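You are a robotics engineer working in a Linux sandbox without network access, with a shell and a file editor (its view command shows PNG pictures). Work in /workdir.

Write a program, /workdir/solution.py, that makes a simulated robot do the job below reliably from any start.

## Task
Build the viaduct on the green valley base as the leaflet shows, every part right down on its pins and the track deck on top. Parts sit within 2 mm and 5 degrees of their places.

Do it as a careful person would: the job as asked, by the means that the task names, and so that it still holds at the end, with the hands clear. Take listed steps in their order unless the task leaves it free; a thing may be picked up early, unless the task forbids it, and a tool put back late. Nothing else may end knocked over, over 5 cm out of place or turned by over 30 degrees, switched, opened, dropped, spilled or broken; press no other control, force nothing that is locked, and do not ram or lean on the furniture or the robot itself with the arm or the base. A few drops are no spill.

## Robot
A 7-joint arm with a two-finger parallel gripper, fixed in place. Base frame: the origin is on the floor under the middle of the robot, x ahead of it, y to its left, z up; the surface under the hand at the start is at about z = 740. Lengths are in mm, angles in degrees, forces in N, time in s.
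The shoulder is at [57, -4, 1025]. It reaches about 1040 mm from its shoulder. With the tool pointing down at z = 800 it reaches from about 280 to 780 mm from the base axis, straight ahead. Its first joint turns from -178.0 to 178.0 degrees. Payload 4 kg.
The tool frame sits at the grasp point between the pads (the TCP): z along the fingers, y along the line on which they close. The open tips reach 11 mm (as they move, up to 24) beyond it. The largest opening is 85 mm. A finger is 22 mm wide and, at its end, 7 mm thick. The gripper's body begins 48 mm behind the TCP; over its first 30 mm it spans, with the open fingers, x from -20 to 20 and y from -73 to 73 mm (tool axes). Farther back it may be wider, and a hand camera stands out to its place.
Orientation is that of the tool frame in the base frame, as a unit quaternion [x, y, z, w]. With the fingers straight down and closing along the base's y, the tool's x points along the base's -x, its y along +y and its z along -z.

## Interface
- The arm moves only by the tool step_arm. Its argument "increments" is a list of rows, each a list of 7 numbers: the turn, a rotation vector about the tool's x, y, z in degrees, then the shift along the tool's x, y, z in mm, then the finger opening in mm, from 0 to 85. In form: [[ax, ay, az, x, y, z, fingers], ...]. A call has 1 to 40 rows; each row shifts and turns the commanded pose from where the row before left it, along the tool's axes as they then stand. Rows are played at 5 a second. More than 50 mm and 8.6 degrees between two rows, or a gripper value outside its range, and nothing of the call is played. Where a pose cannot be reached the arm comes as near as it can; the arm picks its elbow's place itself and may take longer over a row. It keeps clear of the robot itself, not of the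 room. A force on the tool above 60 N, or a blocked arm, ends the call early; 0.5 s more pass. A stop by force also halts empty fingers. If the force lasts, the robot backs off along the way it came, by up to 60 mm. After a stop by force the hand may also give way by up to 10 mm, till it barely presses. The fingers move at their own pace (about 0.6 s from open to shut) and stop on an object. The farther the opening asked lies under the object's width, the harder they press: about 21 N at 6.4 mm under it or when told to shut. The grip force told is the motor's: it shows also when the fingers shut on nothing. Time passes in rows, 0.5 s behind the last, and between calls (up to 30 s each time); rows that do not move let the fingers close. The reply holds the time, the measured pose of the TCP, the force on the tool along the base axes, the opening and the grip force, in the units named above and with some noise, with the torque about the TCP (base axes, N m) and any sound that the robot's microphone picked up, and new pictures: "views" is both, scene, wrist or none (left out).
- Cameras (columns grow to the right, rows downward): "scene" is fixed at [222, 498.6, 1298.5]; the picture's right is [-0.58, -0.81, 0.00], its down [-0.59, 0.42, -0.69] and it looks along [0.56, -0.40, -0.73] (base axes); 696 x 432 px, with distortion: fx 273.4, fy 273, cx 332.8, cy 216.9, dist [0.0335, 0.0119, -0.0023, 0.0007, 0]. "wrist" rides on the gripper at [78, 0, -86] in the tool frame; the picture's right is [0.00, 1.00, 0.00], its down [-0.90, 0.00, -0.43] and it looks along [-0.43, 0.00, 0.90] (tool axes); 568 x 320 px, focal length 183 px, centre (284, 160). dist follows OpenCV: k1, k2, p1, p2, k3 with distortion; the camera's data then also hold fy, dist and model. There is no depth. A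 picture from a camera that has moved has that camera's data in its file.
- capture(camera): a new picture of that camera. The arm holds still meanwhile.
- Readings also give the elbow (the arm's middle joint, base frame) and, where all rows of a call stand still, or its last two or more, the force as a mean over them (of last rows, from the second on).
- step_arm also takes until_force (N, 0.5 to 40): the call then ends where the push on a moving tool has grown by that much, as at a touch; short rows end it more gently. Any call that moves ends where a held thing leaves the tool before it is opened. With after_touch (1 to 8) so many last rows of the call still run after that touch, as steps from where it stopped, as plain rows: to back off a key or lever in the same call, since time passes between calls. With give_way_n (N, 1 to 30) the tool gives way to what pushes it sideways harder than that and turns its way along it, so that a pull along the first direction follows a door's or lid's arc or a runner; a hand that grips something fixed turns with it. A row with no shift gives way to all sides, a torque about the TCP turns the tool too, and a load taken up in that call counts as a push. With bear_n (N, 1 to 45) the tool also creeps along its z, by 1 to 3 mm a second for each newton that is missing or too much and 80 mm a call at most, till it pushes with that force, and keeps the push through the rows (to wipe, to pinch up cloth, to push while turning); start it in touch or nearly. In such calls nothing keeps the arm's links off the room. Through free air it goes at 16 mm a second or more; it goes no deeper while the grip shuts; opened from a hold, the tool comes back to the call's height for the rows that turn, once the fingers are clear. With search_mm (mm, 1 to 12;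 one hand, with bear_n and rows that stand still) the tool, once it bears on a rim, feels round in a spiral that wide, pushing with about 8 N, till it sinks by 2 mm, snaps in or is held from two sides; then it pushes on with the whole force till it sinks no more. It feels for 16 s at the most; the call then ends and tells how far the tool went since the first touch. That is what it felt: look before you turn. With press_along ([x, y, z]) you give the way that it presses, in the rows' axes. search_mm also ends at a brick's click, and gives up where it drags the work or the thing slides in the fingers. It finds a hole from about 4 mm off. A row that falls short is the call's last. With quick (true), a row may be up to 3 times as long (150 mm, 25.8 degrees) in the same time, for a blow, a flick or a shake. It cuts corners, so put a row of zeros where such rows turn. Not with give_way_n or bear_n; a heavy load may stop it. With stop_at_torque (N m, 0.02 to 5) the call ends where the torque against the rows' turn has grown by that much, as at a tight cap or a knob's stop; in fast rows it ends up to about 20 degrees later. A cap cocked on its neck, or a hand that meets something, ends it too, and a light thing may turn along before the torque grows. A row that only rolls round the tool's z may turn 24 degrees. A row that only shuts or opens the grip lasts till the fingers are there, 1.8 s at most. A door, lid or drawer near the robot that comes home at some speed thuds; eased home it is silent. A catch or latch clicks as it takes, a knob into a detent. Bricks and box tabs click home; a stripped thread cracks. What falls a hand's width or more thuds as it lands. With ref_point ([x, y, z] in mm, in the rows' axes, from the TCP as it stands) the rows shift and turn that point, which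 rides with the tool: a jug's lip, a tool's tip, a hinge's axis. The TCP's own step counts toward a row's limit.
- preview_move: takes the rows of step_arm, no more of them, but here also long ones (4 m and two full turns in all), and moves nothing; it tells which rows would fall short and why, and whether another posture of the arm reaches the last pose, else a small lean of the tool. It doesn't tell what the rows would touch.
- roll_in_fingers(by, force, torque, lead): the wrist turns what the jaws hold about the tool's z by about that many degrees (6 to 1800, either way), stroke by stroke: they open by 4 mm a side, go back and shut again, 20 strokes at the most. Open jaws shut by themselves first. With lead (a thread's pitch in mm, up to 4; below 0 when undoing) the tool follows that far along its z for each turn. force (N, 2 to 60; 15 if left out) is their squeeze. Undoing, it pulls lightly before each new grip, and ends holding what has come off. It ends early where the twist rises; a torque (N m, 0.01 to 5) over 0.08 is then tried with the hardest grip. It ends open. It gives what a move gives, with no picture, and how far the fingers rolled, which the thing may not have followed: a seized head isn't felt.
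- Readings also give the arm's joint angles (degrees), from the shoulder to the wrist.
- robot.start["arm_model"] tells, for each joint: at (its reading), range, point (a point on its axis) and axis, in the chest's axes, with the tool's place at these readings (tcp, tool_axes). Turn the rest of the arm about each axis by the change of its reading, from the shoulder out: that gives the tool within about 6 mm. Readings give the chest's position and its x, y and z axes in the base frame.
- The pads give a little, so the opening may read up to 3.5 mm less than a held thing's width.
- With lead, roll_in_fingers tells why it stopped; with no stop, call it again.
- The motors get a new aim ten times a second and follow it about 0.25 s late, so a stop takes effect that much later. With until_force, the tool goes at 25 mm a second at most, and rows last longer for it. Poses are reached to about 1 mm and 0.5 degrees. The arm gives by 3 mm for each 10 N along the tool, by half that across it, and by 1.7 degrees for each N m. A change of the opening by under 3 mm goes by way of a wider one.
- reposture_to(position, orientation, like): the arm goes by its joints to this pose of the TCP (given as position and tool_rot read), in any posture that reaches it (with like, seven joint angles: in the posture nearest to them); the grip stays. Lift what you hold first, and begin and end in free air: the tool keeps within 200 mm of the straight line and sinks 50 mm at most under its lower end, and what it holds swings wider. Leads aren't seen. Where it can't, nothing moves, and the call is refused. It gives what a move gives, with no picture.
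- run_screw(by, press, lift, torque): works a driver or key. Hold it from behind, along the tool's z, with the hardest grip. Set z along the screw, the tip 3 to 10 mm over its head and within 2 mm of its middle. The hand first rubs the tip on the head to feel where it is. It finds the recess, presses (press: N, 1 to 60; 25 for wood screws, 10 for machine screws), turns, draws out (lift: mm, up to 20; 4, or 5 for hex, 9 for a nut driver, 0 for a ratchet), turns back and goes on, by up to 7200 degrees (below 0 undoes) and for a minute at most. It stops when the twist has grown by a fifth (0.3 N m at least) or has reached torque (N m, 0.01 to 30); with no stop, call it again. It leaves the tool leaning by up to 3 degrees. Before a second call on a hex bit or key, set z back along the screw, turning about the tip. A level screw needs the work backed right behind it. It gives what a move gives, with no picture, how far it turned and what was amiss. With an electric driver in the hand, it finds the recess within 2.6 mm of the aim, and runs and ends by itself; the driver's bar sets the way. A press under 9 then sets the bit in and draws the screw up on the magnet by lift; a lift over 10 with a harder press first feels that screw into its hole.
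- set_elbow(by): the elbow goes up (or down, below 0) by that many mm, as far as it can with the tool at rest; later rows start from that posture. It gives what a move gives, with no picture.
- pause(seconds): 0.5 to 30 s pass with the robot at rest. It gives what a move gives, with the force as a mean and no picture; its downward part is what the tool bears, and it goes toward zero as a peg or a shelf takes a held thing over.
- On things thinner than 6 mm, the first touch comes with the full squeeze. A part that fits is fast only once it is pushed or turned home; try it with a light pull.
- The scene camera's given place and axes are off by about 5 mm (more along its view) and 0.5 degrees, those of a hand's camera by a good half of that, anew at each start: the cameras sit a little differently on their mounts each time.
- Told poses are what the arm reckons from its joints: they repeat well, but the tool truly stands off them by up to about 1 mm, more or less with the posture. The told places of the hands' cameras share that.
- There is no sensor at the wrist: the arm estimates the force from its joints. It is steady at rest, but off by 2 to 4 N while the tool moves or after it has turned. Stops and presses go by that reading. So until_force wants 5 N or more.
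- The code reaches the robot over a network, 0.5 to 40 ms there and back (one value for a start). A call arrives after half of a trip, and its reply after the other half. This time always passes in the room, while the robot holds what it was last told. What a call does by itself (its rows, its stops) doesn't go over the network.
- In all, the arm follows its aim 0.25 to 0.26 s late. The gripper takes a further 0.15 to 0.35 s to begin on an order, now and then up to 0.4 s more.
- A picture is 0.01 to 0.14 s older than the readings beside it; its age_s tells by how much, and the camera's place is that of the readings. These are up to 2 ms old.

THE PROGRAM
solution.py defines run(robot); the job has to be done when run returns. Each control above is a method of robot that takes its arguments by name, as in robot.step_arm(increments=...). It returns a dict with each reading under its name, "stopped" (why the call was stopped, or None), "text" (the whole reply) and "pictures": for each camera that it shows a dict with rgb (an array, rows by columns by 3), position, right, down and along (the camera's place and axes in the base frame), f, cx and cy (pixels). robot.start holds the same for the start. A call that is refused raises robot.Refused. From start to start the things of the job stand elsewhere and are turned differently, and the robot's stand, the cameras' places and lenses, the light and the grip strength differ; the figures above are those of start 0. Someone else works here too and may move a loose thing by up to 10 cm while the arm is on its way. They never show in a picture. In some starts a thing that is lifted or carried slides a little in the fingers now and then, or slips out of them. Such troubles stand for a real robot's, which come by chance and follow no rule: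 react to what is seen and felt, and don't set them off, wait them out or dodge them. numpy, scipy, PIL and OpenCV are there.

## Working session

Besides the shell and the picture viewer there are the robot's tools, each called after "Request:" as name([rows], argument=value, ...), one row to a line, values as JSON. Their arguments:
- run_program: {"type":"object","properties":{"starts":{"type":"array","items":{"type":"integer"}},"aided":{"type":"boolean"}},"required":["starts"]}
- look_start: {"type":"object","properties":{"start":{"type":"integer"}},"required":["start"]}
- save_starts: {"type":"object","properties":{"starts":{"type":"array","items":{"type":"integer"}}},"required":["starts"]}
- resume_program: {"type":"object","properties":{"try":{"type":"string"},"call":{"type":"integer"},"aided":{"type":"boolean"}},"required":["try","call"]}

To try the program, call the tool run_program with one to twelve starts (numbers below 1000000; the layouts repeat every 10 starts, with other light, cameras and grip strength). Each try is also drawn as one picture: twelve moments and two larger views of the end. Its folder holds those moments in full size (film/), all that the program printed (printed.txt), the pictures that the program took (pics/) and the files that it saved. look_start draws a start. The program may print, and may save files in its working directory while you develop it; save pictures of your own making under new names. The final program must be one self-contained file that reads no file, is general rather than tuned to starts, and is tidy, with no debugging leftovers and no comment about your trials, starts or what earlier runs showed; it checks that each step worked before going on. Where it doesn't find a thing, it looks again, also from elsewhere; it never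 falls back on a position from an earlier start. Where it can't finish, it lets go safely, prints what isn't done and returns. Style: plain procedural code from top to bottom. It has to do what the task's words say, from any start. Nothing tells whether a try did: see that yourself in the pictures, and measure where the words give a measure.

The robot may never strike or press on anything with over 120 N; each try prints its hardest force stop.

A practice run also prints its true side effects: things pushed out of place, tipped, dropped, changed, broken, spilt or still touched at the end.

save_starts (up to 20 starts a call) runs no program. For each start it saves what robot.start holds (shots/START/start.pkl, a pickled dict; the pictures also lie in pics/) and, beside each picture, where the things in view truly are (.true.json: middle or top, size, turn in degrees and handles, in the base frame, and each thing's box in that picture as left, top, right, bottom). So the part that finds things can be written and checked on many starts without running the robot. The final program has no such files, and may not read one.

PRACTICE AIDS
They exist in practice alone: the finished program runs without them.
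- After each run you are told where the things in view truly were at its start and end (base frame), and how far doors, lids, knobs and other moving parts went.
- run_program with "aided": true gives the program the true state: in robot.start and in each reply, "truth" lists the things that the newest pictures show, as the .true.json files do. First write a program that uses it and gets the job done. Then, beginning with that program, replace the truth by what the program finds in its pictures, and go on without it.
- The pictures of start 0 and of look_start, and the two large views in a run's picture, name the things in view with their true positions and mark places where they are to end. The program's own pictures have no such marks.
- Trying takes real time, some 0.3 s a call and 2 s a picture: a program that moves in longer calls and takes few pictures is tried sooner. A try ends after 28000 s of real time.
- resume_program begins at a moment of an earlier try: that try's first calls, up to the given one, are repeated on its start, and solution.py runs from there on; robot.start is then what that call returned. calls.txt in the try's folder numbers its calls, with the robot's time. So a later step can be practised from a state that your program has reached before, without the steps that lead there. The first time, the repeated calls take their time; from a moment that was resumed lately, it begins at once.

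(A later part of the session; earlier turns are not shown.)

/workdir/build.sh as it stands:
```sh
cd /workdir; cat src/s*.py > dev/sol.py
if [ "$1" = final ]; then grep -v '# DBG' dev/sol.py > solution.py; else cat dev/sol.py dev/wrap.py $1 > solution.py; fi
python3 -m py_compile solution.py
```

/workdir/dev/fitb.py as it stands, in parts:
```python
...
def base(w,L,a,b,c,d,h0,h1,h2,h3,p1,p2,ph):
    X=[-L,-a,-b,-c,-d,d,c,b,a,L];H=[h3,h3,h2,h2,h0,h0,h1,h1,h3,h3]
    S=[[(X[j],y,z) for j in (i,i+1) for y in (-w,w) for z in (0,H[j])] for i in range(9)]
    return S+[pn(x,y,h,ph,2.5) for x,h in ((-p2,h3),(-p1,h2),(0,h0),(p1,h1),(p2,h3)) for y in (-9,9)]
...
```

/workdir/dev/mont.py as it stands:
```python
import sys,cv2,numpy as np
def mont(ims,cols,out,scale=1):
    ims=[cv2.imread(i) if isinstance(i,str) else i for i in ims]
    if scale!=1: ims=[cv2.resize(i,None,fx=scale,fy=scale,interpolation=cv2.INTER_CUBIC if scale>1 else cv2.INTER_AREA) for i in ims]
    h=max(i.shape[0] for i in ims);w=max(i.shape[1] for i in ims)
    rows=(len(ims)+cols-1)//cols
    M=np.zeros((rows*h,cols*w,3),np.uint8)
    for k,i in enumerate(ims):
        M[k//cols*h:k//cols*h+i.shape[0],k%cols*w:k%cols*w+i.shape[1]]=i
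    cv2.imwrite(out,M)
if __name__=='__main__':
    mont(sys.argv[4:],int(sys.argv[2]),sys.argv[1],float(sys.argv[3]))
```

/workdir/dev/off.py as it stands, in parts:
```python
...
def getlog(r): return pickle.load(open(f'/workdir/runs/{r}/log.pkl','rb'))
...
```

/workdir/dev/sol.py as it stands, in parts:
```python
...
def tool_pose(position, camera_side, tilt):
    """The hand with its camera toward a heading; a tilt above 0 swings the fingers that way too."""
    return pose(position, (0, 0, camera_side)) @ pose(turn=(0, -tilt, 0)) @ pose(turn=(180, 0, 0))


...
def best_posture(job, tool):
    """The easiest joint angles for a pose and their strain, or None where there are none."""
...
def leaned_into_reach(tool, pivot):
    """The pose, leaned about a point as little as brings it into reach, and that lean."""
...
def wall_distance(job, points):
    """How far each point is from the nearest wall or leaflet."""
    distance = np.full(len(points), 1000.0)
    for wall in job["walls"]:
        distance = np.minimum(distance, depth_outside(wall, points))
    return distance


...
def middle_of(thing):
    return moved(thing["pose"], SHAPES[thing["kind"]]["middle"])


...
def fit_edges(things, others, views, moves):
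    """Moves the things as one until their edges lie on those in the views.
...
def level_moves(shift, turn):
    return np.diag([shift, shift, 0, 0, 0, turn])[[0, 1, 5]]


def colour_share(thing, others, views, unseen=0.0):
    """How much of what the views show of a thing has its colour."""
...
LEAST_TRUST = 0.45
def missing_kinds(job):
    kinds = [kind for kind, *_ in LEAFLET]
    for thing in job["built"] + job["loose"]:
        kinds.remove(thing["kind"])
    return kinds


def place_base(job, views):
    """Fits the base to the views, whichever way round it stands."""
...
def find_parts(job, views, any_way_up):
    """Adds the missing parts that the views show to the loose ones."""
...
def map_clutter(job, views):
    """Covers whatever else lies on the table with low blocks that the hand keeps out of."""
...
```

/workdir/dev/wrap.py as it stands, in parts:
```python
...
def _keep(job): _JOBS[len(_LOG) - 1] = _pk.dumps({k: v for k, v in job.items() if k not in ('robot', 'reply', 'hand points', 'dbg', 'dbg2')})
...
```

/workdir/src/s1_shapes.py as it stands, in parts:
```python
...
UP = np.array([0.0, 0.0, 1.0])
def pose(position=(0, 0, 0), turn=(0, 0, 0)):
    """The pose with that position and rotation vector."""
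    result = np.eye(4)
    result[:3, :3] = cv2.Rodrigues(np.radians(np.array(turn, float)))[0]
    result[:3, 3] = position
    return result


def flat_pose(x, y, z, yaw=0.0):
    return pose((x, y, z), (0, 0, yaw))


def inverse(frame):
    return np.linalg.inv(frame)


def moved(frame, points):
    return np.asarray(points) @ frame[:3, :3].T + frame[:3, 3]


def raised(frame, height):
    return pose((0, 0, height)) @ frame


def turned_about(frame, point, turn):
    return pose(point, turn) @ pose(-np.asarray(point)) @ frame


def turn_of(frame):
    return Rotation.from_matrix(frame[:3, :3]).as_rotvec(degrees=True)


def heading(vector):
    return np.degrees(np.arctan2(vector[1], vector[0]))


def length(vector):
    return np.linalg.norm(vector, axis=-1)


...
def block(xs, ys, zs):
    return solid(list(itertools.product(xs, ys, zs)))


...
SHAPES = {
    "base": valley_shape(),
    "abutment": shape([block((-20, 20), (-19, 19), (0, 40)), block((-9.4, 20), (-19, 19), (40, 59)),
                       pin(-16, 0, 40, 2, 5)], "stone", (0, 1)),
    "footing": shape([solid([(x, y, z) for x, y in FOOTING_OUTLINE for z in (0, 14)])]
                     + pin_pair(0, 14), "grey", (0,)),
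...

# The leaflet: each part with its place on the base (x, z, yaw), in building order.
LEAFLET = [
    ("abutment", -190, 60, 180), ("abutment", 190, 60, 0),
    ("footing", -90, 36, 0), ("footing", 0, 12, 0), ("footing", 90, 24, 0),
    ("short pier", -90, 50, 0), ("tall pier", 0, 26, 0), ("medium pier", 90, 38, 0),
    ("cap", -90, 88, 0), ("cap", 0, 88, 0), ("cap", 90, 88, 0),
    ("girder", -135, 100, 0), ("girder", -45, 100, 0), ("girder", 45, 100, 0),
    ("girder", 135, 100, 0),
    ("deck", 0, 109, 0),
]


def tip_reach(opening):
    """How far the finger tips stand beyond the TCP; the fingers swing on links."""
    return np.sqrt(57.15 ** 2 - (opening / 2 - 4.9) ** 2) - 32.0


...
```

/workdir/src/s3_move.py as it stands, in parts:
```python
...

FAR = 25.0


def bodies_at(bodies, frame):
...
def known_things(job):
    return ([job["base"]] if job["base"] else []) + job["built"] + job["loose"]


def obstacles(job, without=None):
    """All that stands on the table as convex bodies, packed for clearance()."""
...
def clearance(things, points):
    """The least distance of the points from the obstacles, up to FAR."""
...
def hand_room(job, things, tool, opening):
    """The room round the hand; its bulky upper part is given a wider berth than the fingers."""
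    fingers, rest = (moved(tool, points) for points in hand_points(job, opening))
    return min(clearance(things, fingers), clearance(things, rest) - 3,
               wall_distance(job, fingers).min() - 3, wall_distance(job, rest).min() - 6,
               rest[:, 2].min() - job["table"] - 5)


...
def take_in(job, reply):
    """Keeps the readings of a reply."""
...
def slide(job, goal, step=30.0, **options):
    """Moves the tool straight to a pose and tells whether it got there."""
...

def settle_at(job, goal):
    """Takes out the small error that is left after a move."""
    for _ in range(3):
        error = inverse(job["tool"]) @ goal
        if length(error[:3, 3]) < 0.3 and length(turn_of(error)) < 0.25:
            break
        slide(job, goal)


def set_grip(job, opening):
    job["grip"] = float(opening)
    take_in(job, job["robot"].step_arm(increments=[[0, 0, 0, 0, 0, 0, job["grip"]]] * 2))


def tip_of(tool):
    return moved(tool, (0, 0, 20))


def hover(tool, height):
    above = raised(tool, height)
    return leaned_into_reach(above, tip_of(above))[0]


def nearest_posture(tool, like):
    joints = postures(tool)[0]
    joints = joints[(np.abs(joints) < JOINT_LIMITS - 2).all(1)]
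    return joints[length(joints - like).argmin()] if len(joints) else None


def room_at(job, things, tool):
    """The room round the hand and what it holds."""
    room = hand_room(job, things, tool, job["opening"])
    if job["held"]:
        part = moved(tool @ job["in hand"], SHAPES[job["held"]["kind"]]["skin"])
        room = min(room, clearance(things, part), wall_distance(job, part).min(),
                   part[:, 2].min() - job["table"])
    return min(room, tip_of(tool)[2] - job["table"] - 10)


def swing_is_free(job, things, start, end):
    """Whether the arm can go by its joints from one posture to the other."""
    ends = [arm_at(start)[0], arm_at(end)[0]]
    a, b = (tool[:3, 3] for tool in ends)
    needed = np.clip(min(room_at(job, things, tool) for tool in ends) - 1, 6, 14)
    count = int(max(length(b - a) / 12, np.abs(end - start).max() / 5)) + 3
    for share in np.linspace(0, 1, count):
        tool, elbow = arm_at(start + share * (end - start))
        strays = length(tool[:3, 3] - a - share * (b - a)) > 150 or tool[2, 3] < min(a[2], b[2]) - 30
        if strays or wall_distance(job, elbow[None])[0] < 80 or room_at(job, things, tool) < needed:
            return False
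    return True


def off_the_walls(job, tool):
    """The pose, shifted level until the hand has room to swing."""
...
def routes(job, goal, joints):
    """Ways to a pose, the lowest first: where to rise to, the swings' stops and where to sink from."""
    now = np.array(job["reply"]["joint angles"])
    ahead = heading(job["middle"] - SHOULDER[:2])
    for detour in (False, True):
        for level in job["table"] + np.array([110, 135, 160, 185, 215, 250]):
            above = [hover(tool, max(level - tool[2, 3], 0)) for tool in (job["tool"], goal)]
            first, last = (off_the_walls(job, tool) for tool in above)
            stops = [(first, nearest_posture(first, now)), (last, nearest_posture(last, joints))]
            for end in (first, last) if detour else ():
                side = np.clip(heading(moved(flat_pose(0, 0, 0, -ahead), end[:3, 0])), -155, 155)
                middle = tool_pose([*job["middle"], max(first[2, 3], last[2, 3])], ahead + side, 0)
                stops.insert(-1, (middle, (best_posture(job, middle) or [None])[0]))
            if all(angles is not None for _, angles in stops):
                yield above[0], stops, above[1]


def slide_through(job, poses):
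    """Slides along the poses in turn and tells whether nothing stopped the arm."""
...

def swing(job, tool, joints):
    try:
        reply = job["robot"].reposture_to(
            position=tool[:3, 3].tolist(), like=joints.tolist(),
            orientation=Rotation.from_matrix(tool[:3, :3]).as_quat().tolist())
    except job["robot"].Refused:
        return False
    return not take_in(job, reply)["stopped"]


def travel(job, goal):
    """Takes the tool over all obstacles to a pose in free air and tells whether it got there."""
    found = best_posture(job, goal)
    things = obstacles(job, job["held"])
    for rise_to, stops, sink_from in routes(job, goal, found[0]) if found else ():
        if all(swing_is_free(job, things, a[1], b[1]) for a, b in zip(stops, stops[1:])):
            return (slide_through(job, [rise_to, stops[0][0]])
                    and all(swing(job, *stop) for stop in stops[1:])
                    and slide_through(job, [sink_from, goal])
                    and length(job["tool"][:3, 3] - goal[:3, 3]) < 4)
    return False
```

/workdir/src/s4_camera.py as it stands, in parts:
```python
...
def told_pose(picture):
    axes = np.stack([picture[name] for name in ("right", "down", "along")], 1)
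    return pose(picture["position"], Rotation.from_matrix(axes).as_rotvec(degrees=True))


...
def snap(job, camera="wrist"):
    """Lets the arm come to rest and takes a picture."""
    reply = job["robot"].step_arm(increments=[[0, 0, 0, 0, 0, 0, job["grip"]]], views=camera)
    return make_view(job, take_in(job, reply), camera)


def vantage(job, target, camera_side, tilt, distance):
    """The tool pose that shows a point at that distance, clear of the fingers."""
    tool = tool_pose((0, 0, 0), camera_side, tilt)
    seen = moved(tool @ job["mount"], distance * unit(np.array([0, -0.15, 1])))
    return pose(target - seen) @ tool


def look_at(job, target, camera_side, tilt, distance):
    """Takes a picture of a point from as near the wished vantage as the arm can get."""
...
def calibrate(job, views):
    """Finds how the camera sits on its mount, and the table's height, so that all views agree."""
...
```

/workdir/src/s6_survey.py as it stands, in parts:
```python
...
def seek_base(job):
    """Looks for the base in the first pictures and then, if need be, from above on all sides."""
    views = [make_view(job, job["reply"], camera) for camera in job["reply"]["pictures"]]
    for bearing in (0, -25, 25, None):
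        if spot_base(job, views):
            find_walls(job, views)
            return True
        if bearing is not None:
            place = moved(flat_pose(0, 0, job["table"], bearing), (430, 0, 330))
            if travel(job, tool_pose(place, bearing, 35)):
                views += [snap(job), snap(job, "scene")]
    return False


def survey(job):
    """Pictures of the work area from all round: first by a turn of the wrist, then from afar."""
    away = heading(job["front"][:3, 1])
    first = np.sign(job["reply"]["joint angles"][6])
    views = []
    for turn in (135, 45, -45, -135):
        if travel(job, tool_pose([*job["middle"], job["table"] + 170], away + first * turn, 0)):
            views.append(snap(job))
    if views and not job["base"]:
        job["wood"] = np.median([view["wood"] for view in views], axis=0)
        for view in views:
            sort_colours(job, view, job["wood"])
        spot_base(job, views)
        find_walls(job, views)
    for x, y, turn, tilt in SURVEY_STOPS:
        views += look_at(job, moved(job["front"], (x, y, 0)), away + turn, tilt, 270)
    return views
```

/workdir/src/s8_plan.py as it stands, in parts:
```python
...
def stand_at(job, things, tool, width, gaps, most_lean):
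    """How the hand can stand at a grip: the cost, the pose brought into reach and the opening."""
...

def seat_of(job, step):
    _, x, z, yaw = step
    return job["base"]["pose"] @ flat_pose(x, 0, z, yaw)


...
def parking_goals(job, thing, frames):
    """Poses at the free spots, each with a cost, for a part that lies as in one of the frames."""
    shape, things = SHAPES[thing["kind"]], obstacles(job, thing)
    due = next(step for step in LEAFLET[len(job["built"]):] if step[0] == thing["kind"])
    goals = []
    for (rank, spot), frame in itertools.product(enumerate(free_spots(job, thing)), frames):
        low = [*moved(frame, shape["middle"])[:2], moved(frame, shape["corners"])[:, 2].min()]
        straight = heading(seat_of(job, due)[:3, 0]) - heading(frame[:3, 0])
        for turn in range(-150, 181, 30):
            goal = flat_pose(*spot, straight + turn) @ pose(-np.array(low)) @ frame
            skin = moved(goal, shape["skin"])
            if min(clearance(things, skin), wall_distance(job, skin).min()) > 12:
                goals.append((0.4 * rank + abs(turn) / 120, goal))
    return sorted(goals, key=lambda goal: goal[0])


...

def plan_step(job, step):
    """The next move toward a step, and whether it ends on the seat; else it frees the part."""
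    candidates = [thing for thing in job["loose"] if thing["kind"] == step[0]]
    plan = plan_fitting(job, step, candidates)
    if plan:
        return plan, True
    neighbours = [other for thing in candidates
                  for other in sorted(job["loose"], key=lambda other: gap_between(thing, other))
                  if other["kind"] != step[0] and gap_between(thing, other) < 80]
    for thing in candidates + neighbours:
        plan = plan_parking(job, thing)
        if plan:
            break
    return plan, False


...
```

```bash
cd /workdir/dev; export OMP_NUM_THREADS=1; python3 -c "
from off import *
log=getlog('011_start0')
for i in range(14,22):
    n,k,r=log[i]
    print(i,n,{a:np.round(b,2).tolist() if a!='increments' else len(b) for a,b in k.items() if a!='views'}, r if isinstance(r,str) else (r['position'],r['joint angles']))
log=getlog('009_start4')
print(log[-1][2]['text'])
print(log[0][2].keys())
"; cat t9.py; cat x2.py | cut -c1-200
```

```text
14 reposture_to {'position': [723.28, -58.3, 954.21], 'like': [-5.97, 39.0, -0.0, 70.89, -2.65, 50.24, 7.31], 'orientation': [0.98, -0.0, 0.17, 0.0]} ([722.8, -58.5, 953.9], [-6.2, 39.0, 0.0, 70.9, -3.1, 50.3, 8.0])
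15 step_arm {'increments': 2} ([723.4, -58.0, 922.2], [-5.6, 40.8, 0.5, 73.5, -2.8, 46.0, 7.3])
16 step_arm {'increments': 1} ([723.4, -58.0, 922.4], [-5.6, 40.8, 0.5, 73.5, -2.8, 45.9, 7.3])
17 step_arm {'increments': 2} ([723.8, -58.0, 954.5], [-5.5, 39.1, 0.6, 70.5, -2.7, 50.7, 7.0])
18 reposture_to {'position': [692.58, -238.3, 954.21], 'like': [-34.09, 38.57, 0.0, 110.25, 50.2, -41.4, -26.03], 'orientation': [0.84, -0.0, 0.54, 0.0]} it found no way there; nothing moved
19 step_arm {'increments': 2} ([723.6, -57.9, 989.2], [-5.5, 37.6, 0.7, 66.7, -2.6, 56.0, 6.8])
20 reposture_to {'position': [697.17, -211.74, 989.21], 'like': [-17.22, 31.51, -0.0, 115.5, -4.74, -32.08, 2.85], 'orientation': [0.83, -0.15, 0.53, 0.09]} ([697.4, -211.0, 989.4], [-16.7, 31.4, 0.7, 115.5, -4.5, -32.0, 2.4])
21 step_arm {'increments': 5} ([697.2, -211.8, 865.0], [-17.0, 48.9, 0.4, 117.5, -3.1, -51.4, 0.6])
t: 711.7
position: [719.1, 178.3, 918.1]
tool_rot: [0.708, -0.707, 0.001, -0.001]
contact_force: [0.1, -1.3, -0.7]
torque: [0.14, 0.07, -0.07]
gripper_width: 22.8
grip_force: 25.9
joint angles: [15.7, 61.0, 3.0, 29.2, -2.6, 89.8, -104.1]
elbow: [415.8, 95.1, 1229.1]
joints allow a turn about the tool's z of: [70.0, -290.0]
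chest position: [-0.1, 0.1, 1024.8]
chest axes: [[1.0, 0.0, 0.0], [0.0, 1.0, 0.0], [0.0, 0.0, 1.0]]
dict_keys(['stopped', 'text', 't', 'position', 'tool_rot', 'contact_force', 'torque', 'gripper_width', 'grip_force', 'joint angles', 'elbow', 'chest position', 'chest axes', 'pictures', 'arm_model'])
from off import *
def desc(job,T): 
    L=inverse(job['front'])@T;return f"side{heading(np.cross(UP,L[:3,1]))-90:5.0f} tilt{np.degrees(np.arcsin(T[2,0])):4.0f} roll{np.degrees(np.arcsin(T[2,1])):4.1f}"
def sim(job,verbose=5):
    out=[]
    for step in LEAFLET:
        for k in range(4):
            t0=time.time();plan,direct=plan_step(job,step)
            if not plan: print('  NO PLAN',step,[pp(inverse(job['front'])@t['pose']).round() for t in job['loose'] if t['kind']==step[0]]);return out+['FAIL']
            t=plan['thing'];th=obstacles(job,t)
            if plan['cost']>verbose or not direct: print('  ',t['kind'],step[1],direct,pp(inverse(job['front'])@t['pose']).round(),'cost',round(plan['cost'],1),'w',round(plan['width']),round(plan['opening']),desc(job,plan['pick']),'|',desc(job,plan['place']),'room',round(hand_room(job,th,plan['pick'],plan['opening']),1),round(hand_room(job,th,plan['place'],plan['release']),1),moved(inverse(t['pose'])@plan['pick'],(0,0,20)).round(),round(time.time()-t0,1))
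            t['pose']=plan['goal'];out.append(round(float(plan['cost']),1))
            if direct: job['loose']=[x for x in job['loose'] if x is not t];job['built'].append(t);break
        else: return out+['LOOP']
    return out
if __name__=='__main__':
  for s in map(int,sys.argv[1:]):
    job=pickle.load(open(f'../tmp/job{s}.pkl','rb'));t0=time.time();print(s);print('  ',sim(job),round(time.time()-t0))
def _run(robot):
    job=_restore(robot,'eJxrYJlqIMgABrVTNHpYSxKTclKn9IjlleYWVOrFJ+cXperlluaUZCYWFSVWTulhK05OzEksmjJ5Sg8rWA2QTimpLEgFiTClWUzp7GifEjRFw5u5h9Fmip+fn9d/IAAT3gwlU5KcOfYqGlttk2x3mNIGVNfDBTQuM6kosSQ1ZUoGSwZ7
    B=job['base']['pose']
    for x in (-180,0,180):
        look_at(job,moved(B,(x,0,115)),0,65,170)
        look_at(job,moved(B,(x,0,120)),0,20,170)
```

```bash
cd /workdir && python3 - <<'EOF'
import re
def sub(f,a,b,c=1):
    s=open(f).read(); assert a in s,(f,a); open(f,'w').write(s.replace(a,b,c))
f='src/s3_move.py'
s=open(f).read()
i=s.index('def settle_at');j=s.index('def set_grip');s=s[:i]+s[j:]
i=s.index('def swing(job');
s=s[:i]+'''def swing(job, tool, joints):
    reply = job["robot"].reposture_to(
        position=tool[:3, 3].tolist(), like=joints.tolist(),
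        orientation=Rotation.from_matrix(tool[:3, :3]).as_quat().tolist())
    return not take_in(job, reply)["stopped"]


def travel(job, goal):
    """Takes the tool over all obstacles to a pose in free air and tells whether it got there."""
    found = best_posture(job, goal)
    things = obstacles(job, job["held"])
    for rise_to, stops, sink_from in routes(job, goal, found[0]) if found else ():
        if all(swing_is_free(job, things, a[1], b[1]) for a, b in zip(stops, stops[1:])):
            try:
                return (slide_through(job, [rise_to, stops[0][0]])
                        and all(swing(job, *stop) for stop in stops[1:])
                        and slide_through(job, [sink_from, goal])
                        and length(job["tool"][:3, 3] - goal[:3, 3]) < 4)
            except job["robot"].Refused:
                continue
    return False


'''
open(f,'w').write(s)
sub(f,'''    now = np.array(job["reply"]["joint angles"])
    ahead''','''    ahead''')
sub(f,'''            stops = [(first, nearest_posture(first, now)), (last, nearest_posture(last, joints))]''','''            stops = [(first, nearest_posture(first, job["reply"]["joint angles"])),
                     (last, nearest_posture(last, joints))]''')
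sub(f,'''def room_at(job, things, tool):
    """The room round the hand and what it holds."""
    room = hand_room(job, things, tool, job["opening"])
    if job["held"]:
        part = moved(tool @ job["in hand"], SHAPES[job["held"]["kind"]]["skin"])
        room = min(room, clearance(things, part), wall_distance(job, part).min(),
                   part[:, 2].min() - job["table"])
    return min(room, tip_of(tool)[2] - job["table"] - 10)
''','''def room_at(job, things, tool, headroom=0.0):
    """The room round the hand and what it holds, if they are to stay that far above the table."""
    room, floor = hand_room(job, things, tool, job["opening"]), job["table"] + headroom
    if job["held"]:
        part = moved(tool @ job["in hand"], SHAPES[job["held"]["kind"]]["skin"])
        room = min(room, clearance(things, part), wall_distance(job, part).min(),
                   part[:, 2].min() - floor)
    return min(room, tip_of(tool)[2] - floor - 10)
''')
sub(f,'''        if strays or wall_distance(job, elbow[None])[0] < 80 or room_at(job, things, tool) < needed:
            return False''','''        if (strays or wall_distance(job, elbow[None])[0] < 80
                or room_at(job, things, tool, TALLEST_PART - 5) < needed):
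            return False''')
sub(f,'FAR = 25.0\n','FAR = 25.0\nTALLEST_PART = 70.0\n')
f='src/s1_shapes.py'
s=open(f).read()
i=s.index('# The leaflet: each');j=s.index('def tip_reach')
s=s[:i]+'''# The leaflet: each part with its place on the base (x, z, yaw), in building order.
LEAFLET = [
    ("abutment", -190, 60, 180), ("abutment", 190, 60, 0),
    ("footing", -90, 36, 0), ("footing", 0, 12, 0), ("footing", 90, 24, 0),
    ("short pier", -90, 50, 0), ("tall pier", 0, 26, 0), ("medium pier", 90, 38, 0),
    ("cap", -90, 88, 0), ("cap", 0, 88, 0), ("cap", 90, 88, 0),
    ("girder", -135, 100, 0), ("girder", -45, 100, 0), ("girder", 45, 100, 0),
    ("girder", 135, 100, 0),
    ("deck", 0, 109, 0),
]


'''+s[j:]
open(f,'w').write(s)
f='src/s6_survey.py'
sub(f,'''(430, 0, 330))
            if travel(job, tool_pose(place, bearing, 35)):''','''(550, 0, 260))
            if travel(job, tool_pose(place, bearing, 25)):''')
sub(f,'''    first = np.sign(job["reply"]["joint angles"][6])
    views = []
    for turn in (135, 45, -45, -135):
        if travel(job, tool_pose([*job["middle"], job["table"] + 170], away + first * turn, 0)):''','''    first = np.sign(job["reply"]["joint angles"][6])
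    aside = moved(flat_pose(0, 0, 0, 140 * job["surveys"]), (45 * bool(job["surveys"]), 0, 0))
    job["surveys"] += 1
    views = []
    for turn in (135, 45, -45, -135):
        place = aside + (*job["middle"], job["table"] + 170)
        if travel(job, tool_pose(place, away + first * turn, 0)):''')
sub(f,'''look_at(job, moved(job["front"], (x, y, 0)), away''','''look_at(job, aside + moved(job["front"], (x, y, 0)), away''')
sub(f,'''"""Pictures of the work area from all round: first by a turn of the wrist, then from afar."""''','''"""Pictures of the work area from all round, each time from other places."""''')
f='src/s8_plan.py'
sub(f,'''    due = next(step for step in LEAFLET[len(job["built"]):] if step[0] == thing["kind"])
''','')
sub(f,'''heading(seat_of(job, due)[:3, 0]) - heading(frame[:3, 0])''','''heading(seat_of(job, due)[:3, 0]) - heading(frame[:3, 0])''')
sub(f,'''    goals = []
    for (rank''','''    due = next(step for step in steps_left(job) if step[0] == thing["kind"])
    goals = []
    for (rank''')
sub(f,'''def seat_of(job, step):''','''def steps_left(job):
    done = [thing["step"] for thing in job["built"]]
    return [step for step in LEAFLET if step not in done]


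def seat_of(job, step):''')
EOF
cat > src/s9_run.py <<'EOF'
# ---------------------------------------------------------------- keeping track of the parts

def note(job, *a): a[0] == "STEP" and "_keep" in globals() and _keep(job); print(f"[{len(globals().get('_LOG', [])) - 1}]", *[np.round(x, 2) if isinstance(x, (float, np.floating)) else x for x in a])  # DBG
def dd(a, b): e = inverse(a) @ b; return np.r_[e[:3, 3], turn_of(e)]  # DBG
def all_but(things, *left_out):
    return [thing for thing in things if not any(thing is other for other in left_out)]


def lose(job, thing, place):
    """Notes that a part is no longer where it was thought to be, and where to look for it."""
    job["loose"] = all_but(job["loose"], thing)
    job["lost at"].append(np.array([*place[:2], job["table"]]))


def looks_gone(job, thing, views):
    return colour_share(thing, all_but(known_things(job), thing), views, unseen=1.0) < 0.55


def forget_gone(job, views):
    """Drops the loose parts whose places the views show empty, and tells whether there were any."""
    gone = [thing for thing in job["loose"] if looks_gone(job, thing, views)]
    for thing in gone:
        note(job, "GONE", thing["kind"], middle_of(thing), colour_share(thing, all_but(known_things(job), thing), views, unseen=1.0))  # DBG
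        lose(job, thing, middle_of(thing))
    return bool(gone)


def look_round(job, place):
    """Pictures of a place from above and from four sides."""
    views = []
    for offset in ((0, 0), (-90, -70), (-90, 70), (90, 70), (90, -70)):
        target = place + job["front"][:3, :2] @ offset
        tilt = np.interp(length(target[:2]), (400, 800), (0, 20))
        wished = vantage(job, target, heading(place), tilt, 250)
        target += (off_the_walls(job, wished) - wished)[:3, 3]
        views += look_at(job, target, heading(place), tilt, 250)
    return views


def search(job, kind):
    """Looks for lost parts where they were last seen and, if that fails, all over."""
    if not job["lost at"] and any(thing["kind"] == kind for thing in job["loose"]):
        return
    set_grip(job, 0)
    for _ in range(4):
        if job["lost at"] and missing_kinds(job):
            views = look_round(job, job["lost at"].pop(0))
            forget_gone(job, views)
            find_parts(job, views, True)
            note(job, "searched", len(views), missing_kinds(job), [(t["kind"], middle_of(t), t["pose"][2, :3], round(t["trust"], 2)) for t in job["loose"][-1:]])  # DBG
    if missing_kinds(job):
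        views = survey(job)
        forget_gone(job, views)
        find_parts(job, views, True)
        map_clutter(job, views)
        note(job, "surveyed", len(views), missing_kinds(job), [(t["kind"], middle_of(t), t["pose"][2, :3], round(t["trust"], 2)) for t in job["loose"][-1:]])  # DBG
    job["lost at"] = []


# ---------------------------------------------------------------- checking the work

def sight_work(job, view, others):
    """The small change of pose that lays the base, and what stands on it, on this picture."""
    moves = np.diag([1, 1, 1, 0, 0, 0.15])[[0, 1, 2, 5]]
    change, share, amount = fit_edges([job["base"]] + job["built"], others, [view], moves)
    note(job, "  work", dd(job["base"]["pose"], change @ job["base"]["pose"])[[0, 1, 2, 5]], share, amount)  # DBG
    return change


def is_seated(job, thing, most_lift):
    """Whether a part stands at its seat with no corner higher than it should be."""
    corners = SHAPES[thing["kind"]]["corners"]
    errors = moved(thing["pose"], corners) - moved(thing["seat"], corners)
    note(job, "  seated?", dd(thing["seat"], thing["pose"]), errors[:, 2].max(), thing["trust"])  # DBG
    return (thing["trust"] > LEAST_TRUST and errors[:, 2].max() < most_lift
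            and length(errors.mean(0)[:2]) < 2.5)


def measure_at_seat(job, thing, views, moves):
    """Fits a part near its seat, in views that are lined up on the rest of the work."""
    thing["pose"] = thing["seat"]
    others = all_but(known_things(job), thing)
    views = [dict(view, camera=inverse(sight_work(job, view, [thing])) @ view["camera"])
             for view in views]
    for some_moves in moves:
        change, share, _ = fit_edges([thing], others, views, some_moves)
        thing["pose"] = change @ thing["pose"]
    thing["trust"] = share * colour_share(thing, others, views)


def inspect(job, thing):
    """Measures a part at its seat from near by, from the side and from above."""
    shape, away = SHAPES[thing["kind"]], heading(job["front"][:3, 1])
    set_grip(job, 0)
    views = []
    for side in (-1, 1):
        point = moved(thing["seat"], shape["middle"]) + side * 0.45 * shape["size"][0] * job["front"][:3, 0]
        views += look_at(job, point, away + 15 * side, 55, 170)
        views += look_at(job, point, away + 15 * side, 20, 170)
    turns = np.degrees(4 / shape["size"].max())
    measure_at_seat(job, thing, views, [np.diag([6, 6, 10, 0, 0, 0])[:3],
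                                        np.diag([1.5, 1.5, 1.5, turns, turns, turns]),
                                        np.diag([1.5, 1.5, 1.5, turns, turns, turns])])


def check_seat(job, thing):
    """Counts a part as built if it is seen to sit; else it is loose where it lies, or lost."""
    job["loose"] = all_but(job["loose"], thing) + [thing]
    measure_at_seat(job, thing, [snap(job)], [level_moves(3, np.degrees(3 / SHAPES[thing["kind"]]["size"].max()))])
    sits = thing["kind"] != "deck" and is_seated(job, thing, 2.0)
    if not sits:
        inspect(job, thing)
        sits = is_seated(job, thing, 2.0)
    if sits:
        job["loose"] = all_but(job["loose"], thing)
        job["built"].append(thing)
    elif thing["trust"] < LEAST_TRUST:
        lose(job, thing, thing["seat"][:3, 3])


# ---------------------------------------------------------------- handling

TOUCH = 8.0
NUDGES = ((0, 0), (1.1, 0), (-1.1, 0), (0, 1.1), (0, -1.1), (2.2, 0), (-2.2, 0), (0, 2.2), (0, -2.2))


def feel_to(job, goal):
    """Moves the tool slowly till it is there or touches something. Gives the height that is left."""
    slide(job, goal, step=3 if length(goal[:3, 3] - job["tool"][:3, 3]) < 40 else 5, until_force=TOUCH)
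    return job["tool"][2, 3] - goal[2, 3]


def rise(job):
    """Lifts the hand, gently at first, over the loose parts."""
    slide(job, hover(job["tool"], 12), step=6)
    slide(job, hover(job["tool"], max(job["table"] + 95 - tip_of(job["tool"])[2], 40)), step=20)


def let_go(job, opening):
    set_grip(job, opening)
    job["held"] = None
    rise(job)


def holds(job):
    """Whether the part is still in the fingers; one that has slipped out is noted as lost."""
    if job["held"] and job["reply"]["stopped"]:
        set_grip(job, 0)
    if job["held"] and job["opening"] < 0.5 * job["held width"]:
        note(job, "SLIPPED", job["tool"][:3, 3])  # DBG
        lose(job, job["held"], tip_of(job["tool"]))
        job["held"] = None
    return bool(job["held"])


def backed_off(job, tool):
    """A pose over the loose parts from which the camera sees what is to come between the fingers."""
    things = obstacles(job)
    height = max(job["table"] + 95 - tip_of(tool)[2], 50)
    for share in (1, 0.5, 0):
        shift = tool[:3, 2] * (1, 1, 0) * share * height / tool[2, 2]
        above = hover(pose(shift) @ tool, height)
        if best_posture(job, above) and room_at(job, things, above) > 10:
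            break
    return above


def sight_part(job, thing):
    """Looks closely at a loose part. Gives the change of its pose, or None if things have moved."""
    view = snap(job)
    if forget_gone(job, [view]):
        return None
    moves = level_moves(4, np.degrees(5 / SHAPES[thing["kind"]]["size"].max()))
    change, share, _ = fit_edges([thing], all_but(known_things(job), thing), [view], moves)
    note(job, "  look", dd(thing["pose"], change @ thing["pose"])[[0, 1, 5]], share)  # DBG
    if share < LEAST_TRUST:
        lose(job, thing, middle_of(thing))
        return None
    thing["pose"] = change @ thing["pose"]
    return change


def squared(in_hand, planned):
    """A part's pose in the hand once the pads have centred it and turned it flat against them."""
    error = in_hand @ inverse(planned)
    x, _, z = moved(error, (0, 0, 15)) - (0, 0, 15)
    return pose((x, 0, z)) @ turned_about(planned, (0, 0, 15), (0, turn_of(error)[1], 0))


def measure_in_hand(job, view):
    """Finds how the part sits in the fingers, slid or not, and tells whether it was seen there."""
    part = dict(job["held"], pose=view["tool"] @ job["in hand"])
    x, y, z = view["tool"][:3, :3].T
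    turn = np.degrees(1 / SHAPES[part["kind"]]["size"].max())
    steady = fit_edges([part], [], [view], level_moves(1.5, turn))
    slid = fit_edges([part], [], [view],
                     [[*8 * x, 0, 0, 0], [*8 * z, 0, 0, 0], [0, 0, 0, *min(30 * turn, 16) * y]])
    has_slid = slid[1] > steady[1] + 0.12
    note(job, "  SLID" if has_slid else "  hand", dd(part["pose"], steady[0] @ part["pose"])[[0, 1, 5]], steady[1], dd(view["tool"], slid[0] @ view["tool"])[[0, 2, 4]], slid[1])  # DBG
    change, share, _ = slid if has_slid else steady
    if share > 0.5:
        job["in hand"] = inverse(view["tool"]) @ change @ part["pose"]
    return share > 0.5


def pick(job, plan, squarely):
    """Looks closely at the part, grips it and lifts it. Tells whether it is held."""
    thing = plan["thing"]
    set_grip(job, plan["opening"])
    change = sight_part(job, thing) if travel(job, backed_off(job, plan["pick"])) else None
    if change is None:
        note(job, "NO PICK")  # DBG
        return False
    goal = change @ plan["pick"]
    if feel_to(job, raised(goal, 30)) < 3 and feel_to(job, goal) < 2:
        set_grip(job, 0)
        view = snap(job)
        note(job, "  grip", job["opening"], plan["width"], dd(goal, job["tool"])[:3])  # DBG
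        in_hand = inverse(job["tool"]) @ thing["pose"]
        job.update({"held": thing, "held width": job["opening"],
                    "in hand": squared(in_hand, plan["in hand"]) if squarely else in_hand})
        if (0.6 * plan["width"] < job["opening"] < plan["width"] + 4
                and (not squarely or measure_in_hand(job, view))):
            rise(job)
            return holds(job)
    note(job, "BAD GRIP", dd(goal, job["tool"]), job["reply"]["contact_force"])  # DBG
    let_go(job, plan["opening"])
    lose(job, thing, middle_of(thing))
    return False


def carry(job, goal):
    """Takes the held part to a pose and tells whether it has arrived there."""
    for _ in range(2):
        arrived = travel(job, goal)
        if not holds(job):
            return False
        if arrived:
            return True
        note(job, "NO WAY")  # DBG
    return False


def park(job, plan):
    """Sets the held part down at a free spot, where it is then looked for."""
    thing = job["held"]
    if carry(job, hover(plan["place"], 85)):
        slide(job, raised(plan["place"], 40), step=15)
        left = feel_to(job, raised(plan["place"], -1.5))
        note(job, "parked", left)  # DBG
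        let_go(job, plan["release"])
        lose(job, thing, tip_of(plan["place"]))


def lower_on(job, seat, step):
    """Lowers the held part on a seat by feel and gives how far above the seat it comes to rest.

    Girders and the deck go down a little aside, clear of what stands at one of their ends.
    """
    def tool_at(aside, height):
        shifted = pose(aside * job["base"]["pose"][:3, 0] + 6 * UP) @ seat
        leaned = leaned_into_reach(shifted @ inverse(job["in hand"]), shifted[:3, 3])[0]
        return raised(leaned, height - 6)

    aside = 0.0
    if step[0] == "deck":
        left = feel_to(job, tool_at(2, -4)) - 4
        if left > 3.5:
            return left
        aside = -0.5
        feel_to(job, tool_at(aside, left))
    elif step[0] == "girder" and sum(other[0] == "girder" for other in steps_left(job)) > 1:
        feel_to(job, tool_at(2.5, 10))
        feel_to(job, tool_at(0, 7))
    return feel_to(job, tool_at(aside, -5)) - 5


def fit_on(job, plan, step):
    """Lowers the held part on its pins, trying a little to each side if it doesn't go down."""
    thing, above = job["held"], hover(plan["place"], 30)
    thing.update(seat=plan["goal"], step=step)
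    for nudge in NUDGES if carry(job, above) else ():
        view = snap(job)
        if not (holds(job) and measure_in_hand(job, view)):
            break
        held = dict(thing, pose=view["tool"] @ job["in hand"])
        seat = sight_work(job, view, [held]) @ plan["goal"] @ pose((*nudge, 0))
        left = lower_on(job, seat, step)
        note(job, "  lowered", nudge, left, dd(plan["goal"], job["tool"] @ job["in hand"]), job["reply"]["contact_force"])  # DBG
        if not holds(job):
            break
        if left < (1.3 if step[0] in ("girder", "deck") else 2.0):
            let_go(job, plan["release"])
            check_seat(job, thing)
            break
        slide(job, hover(job["tool"], 30 - left), step=8)


def put_aside(job):
    """Gets rid of a part that could not be fitted: at a free spot, or else where it came from."""
    for plan in plans_to_put_down(job) if holds(job) else ():
        park(job, plan)
        if not job["held"]:
            break


# ---------------------------------------------------------------- the job

MOST_MOVES_FOR_A_STEP = 9


def new_job(robot):
    job = {"robot": robot, "table": 740.0, "calibrated": False, "wood": None, "walls": [],
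           "base": None, "built": [], "loose": [], "held": None, "lost at": [], "surveys": 0,
           "hand points": {}, "grip": 85.0, "middle": np.array([470.0, 0.0])}
    job["clutter"] = [block((-1500, 1500), (-1500, 1500), (0, job["table"] + 100))]
    take_in(job, robot.start)
    job["mount"] = inverse(job["tool"]) @ told_pose(robot.start["pictures"]["wrist"])
    return job


def take_stock(job):
    """Finds the base, the walls and the parts, and tells whether building can begin."""
    set_grip(job, 0)
    for _ in range(3) if seek_base(job) else ():
        views = survey(job)
        if calibrate(job, views) and place_base(job, views):
            find_parts(job, views, False)
            map_clutter(job, views)
            note(job, "stock", missing_kinds(job), job["table"], job["mount"][:3, 3], dd(np.eye(4), job["base"]["pose"]), min(t["trust"] for t in job["loose"]))  # DBG
            return True
    return False


def build(job):
    """Works through the leaflet until it is done or one step has had all its tries."""
    moves = {step: 0 for step in LEAFLET}
    while steps_left(job) and not job["held"]:
        step = steps_left(job)[0]
        moves[step] += 1
        if moves[step] > MOST_MOVES_FOR_A_STEP:
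            break
        search(job, step[0])
        plan, direct = plan_step(job, step)
        note(job, "STEP", step[:2], direct, plan and (plan["thing"]["kind"], middle_of(plan["thing"])[:2].round(), round(plan["cost"], 1)))  # DBG
        if plan and pick(job, plan, direct):
            if direct:
                fit_on(job, plan, step)
            else:
                park(job, plan)
            put_aside(job)


def run(robot):
    job = new_job(robot)
    if take_stock(job):
        build(job)
        travel(job, tool_pose([*job["middle"], job["table"] + 220], heading(job["middle"]), 0))
    else:
        print("The valley base was not found.")
    for kind, x, *_ in steps_left(job):
        print(f"Not done: the {kind} at {x} mm from the middle of the base.")
    if not steps_left(job):
        print("The viaduct is built.")
EOF
python3 - <<'EOF'
def sub(f,a,b,c=1):
    s=open(f).read(); assert a in s,(f,a); open(f,'w').write(s.replace(a,b,c))
sub('/workdir/src/s8_plan.py','def plan_step(job, step):','''def plans_to_put_down(job):
    """A few ways to set the held part down as it lay before: at free spots, then at its old one."""
    thing, plans = job["held"], []
    things = obstacles(job, thing)
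    for extra, goal in parking_goals(job, thing, [thing["pose"]]) + [(3, thing["pose"])]:
        place = stand_at(job, things, goal @ inverse(job["in hand"]), job["opening"], (5, 3, 2), 6)
        if place:
            plans.append({"cost": extra + place[0], "place": place[1], "release": place[2]})
    return sorted(plans, key=lambda plan: plan["cost"])[::5]


def plan_step(job, step):''')
EOF
cat > dev/ed.py <<'EOF'
def sub(f,a,b,c=1):
    f='/workdir/src/'+[x for x in __import__('os').listdir('/workdir/src') if x.startswith(f)][0]
    s=open(f).read(); assert s.count(a)>=1,(f,a); assert c!=1 or s.count(a)==1,('many',f,a); open(f,'w').write(s.replace(a,b))
def fn(f,name,new):
    f='/workdir/src/'+[x for x in __import__('os').listdir('/workdir/src') if x.startswith(f)][0]
    s=open(f).read(); i=s.index(f'\ndef {name}(')+1; j=s.find('\n\n\n',i); j=len(s) if j<0 else j+3
    open(f,'w').write(s[:i]+(new.strip('\n')+('\n\n\n' if j<len(s) or s.endswith('\n\n\n') else '\n') if new.strip() else '')+s[j:])
EOF
bash build.sh && echo ok
```

```text
ok
```

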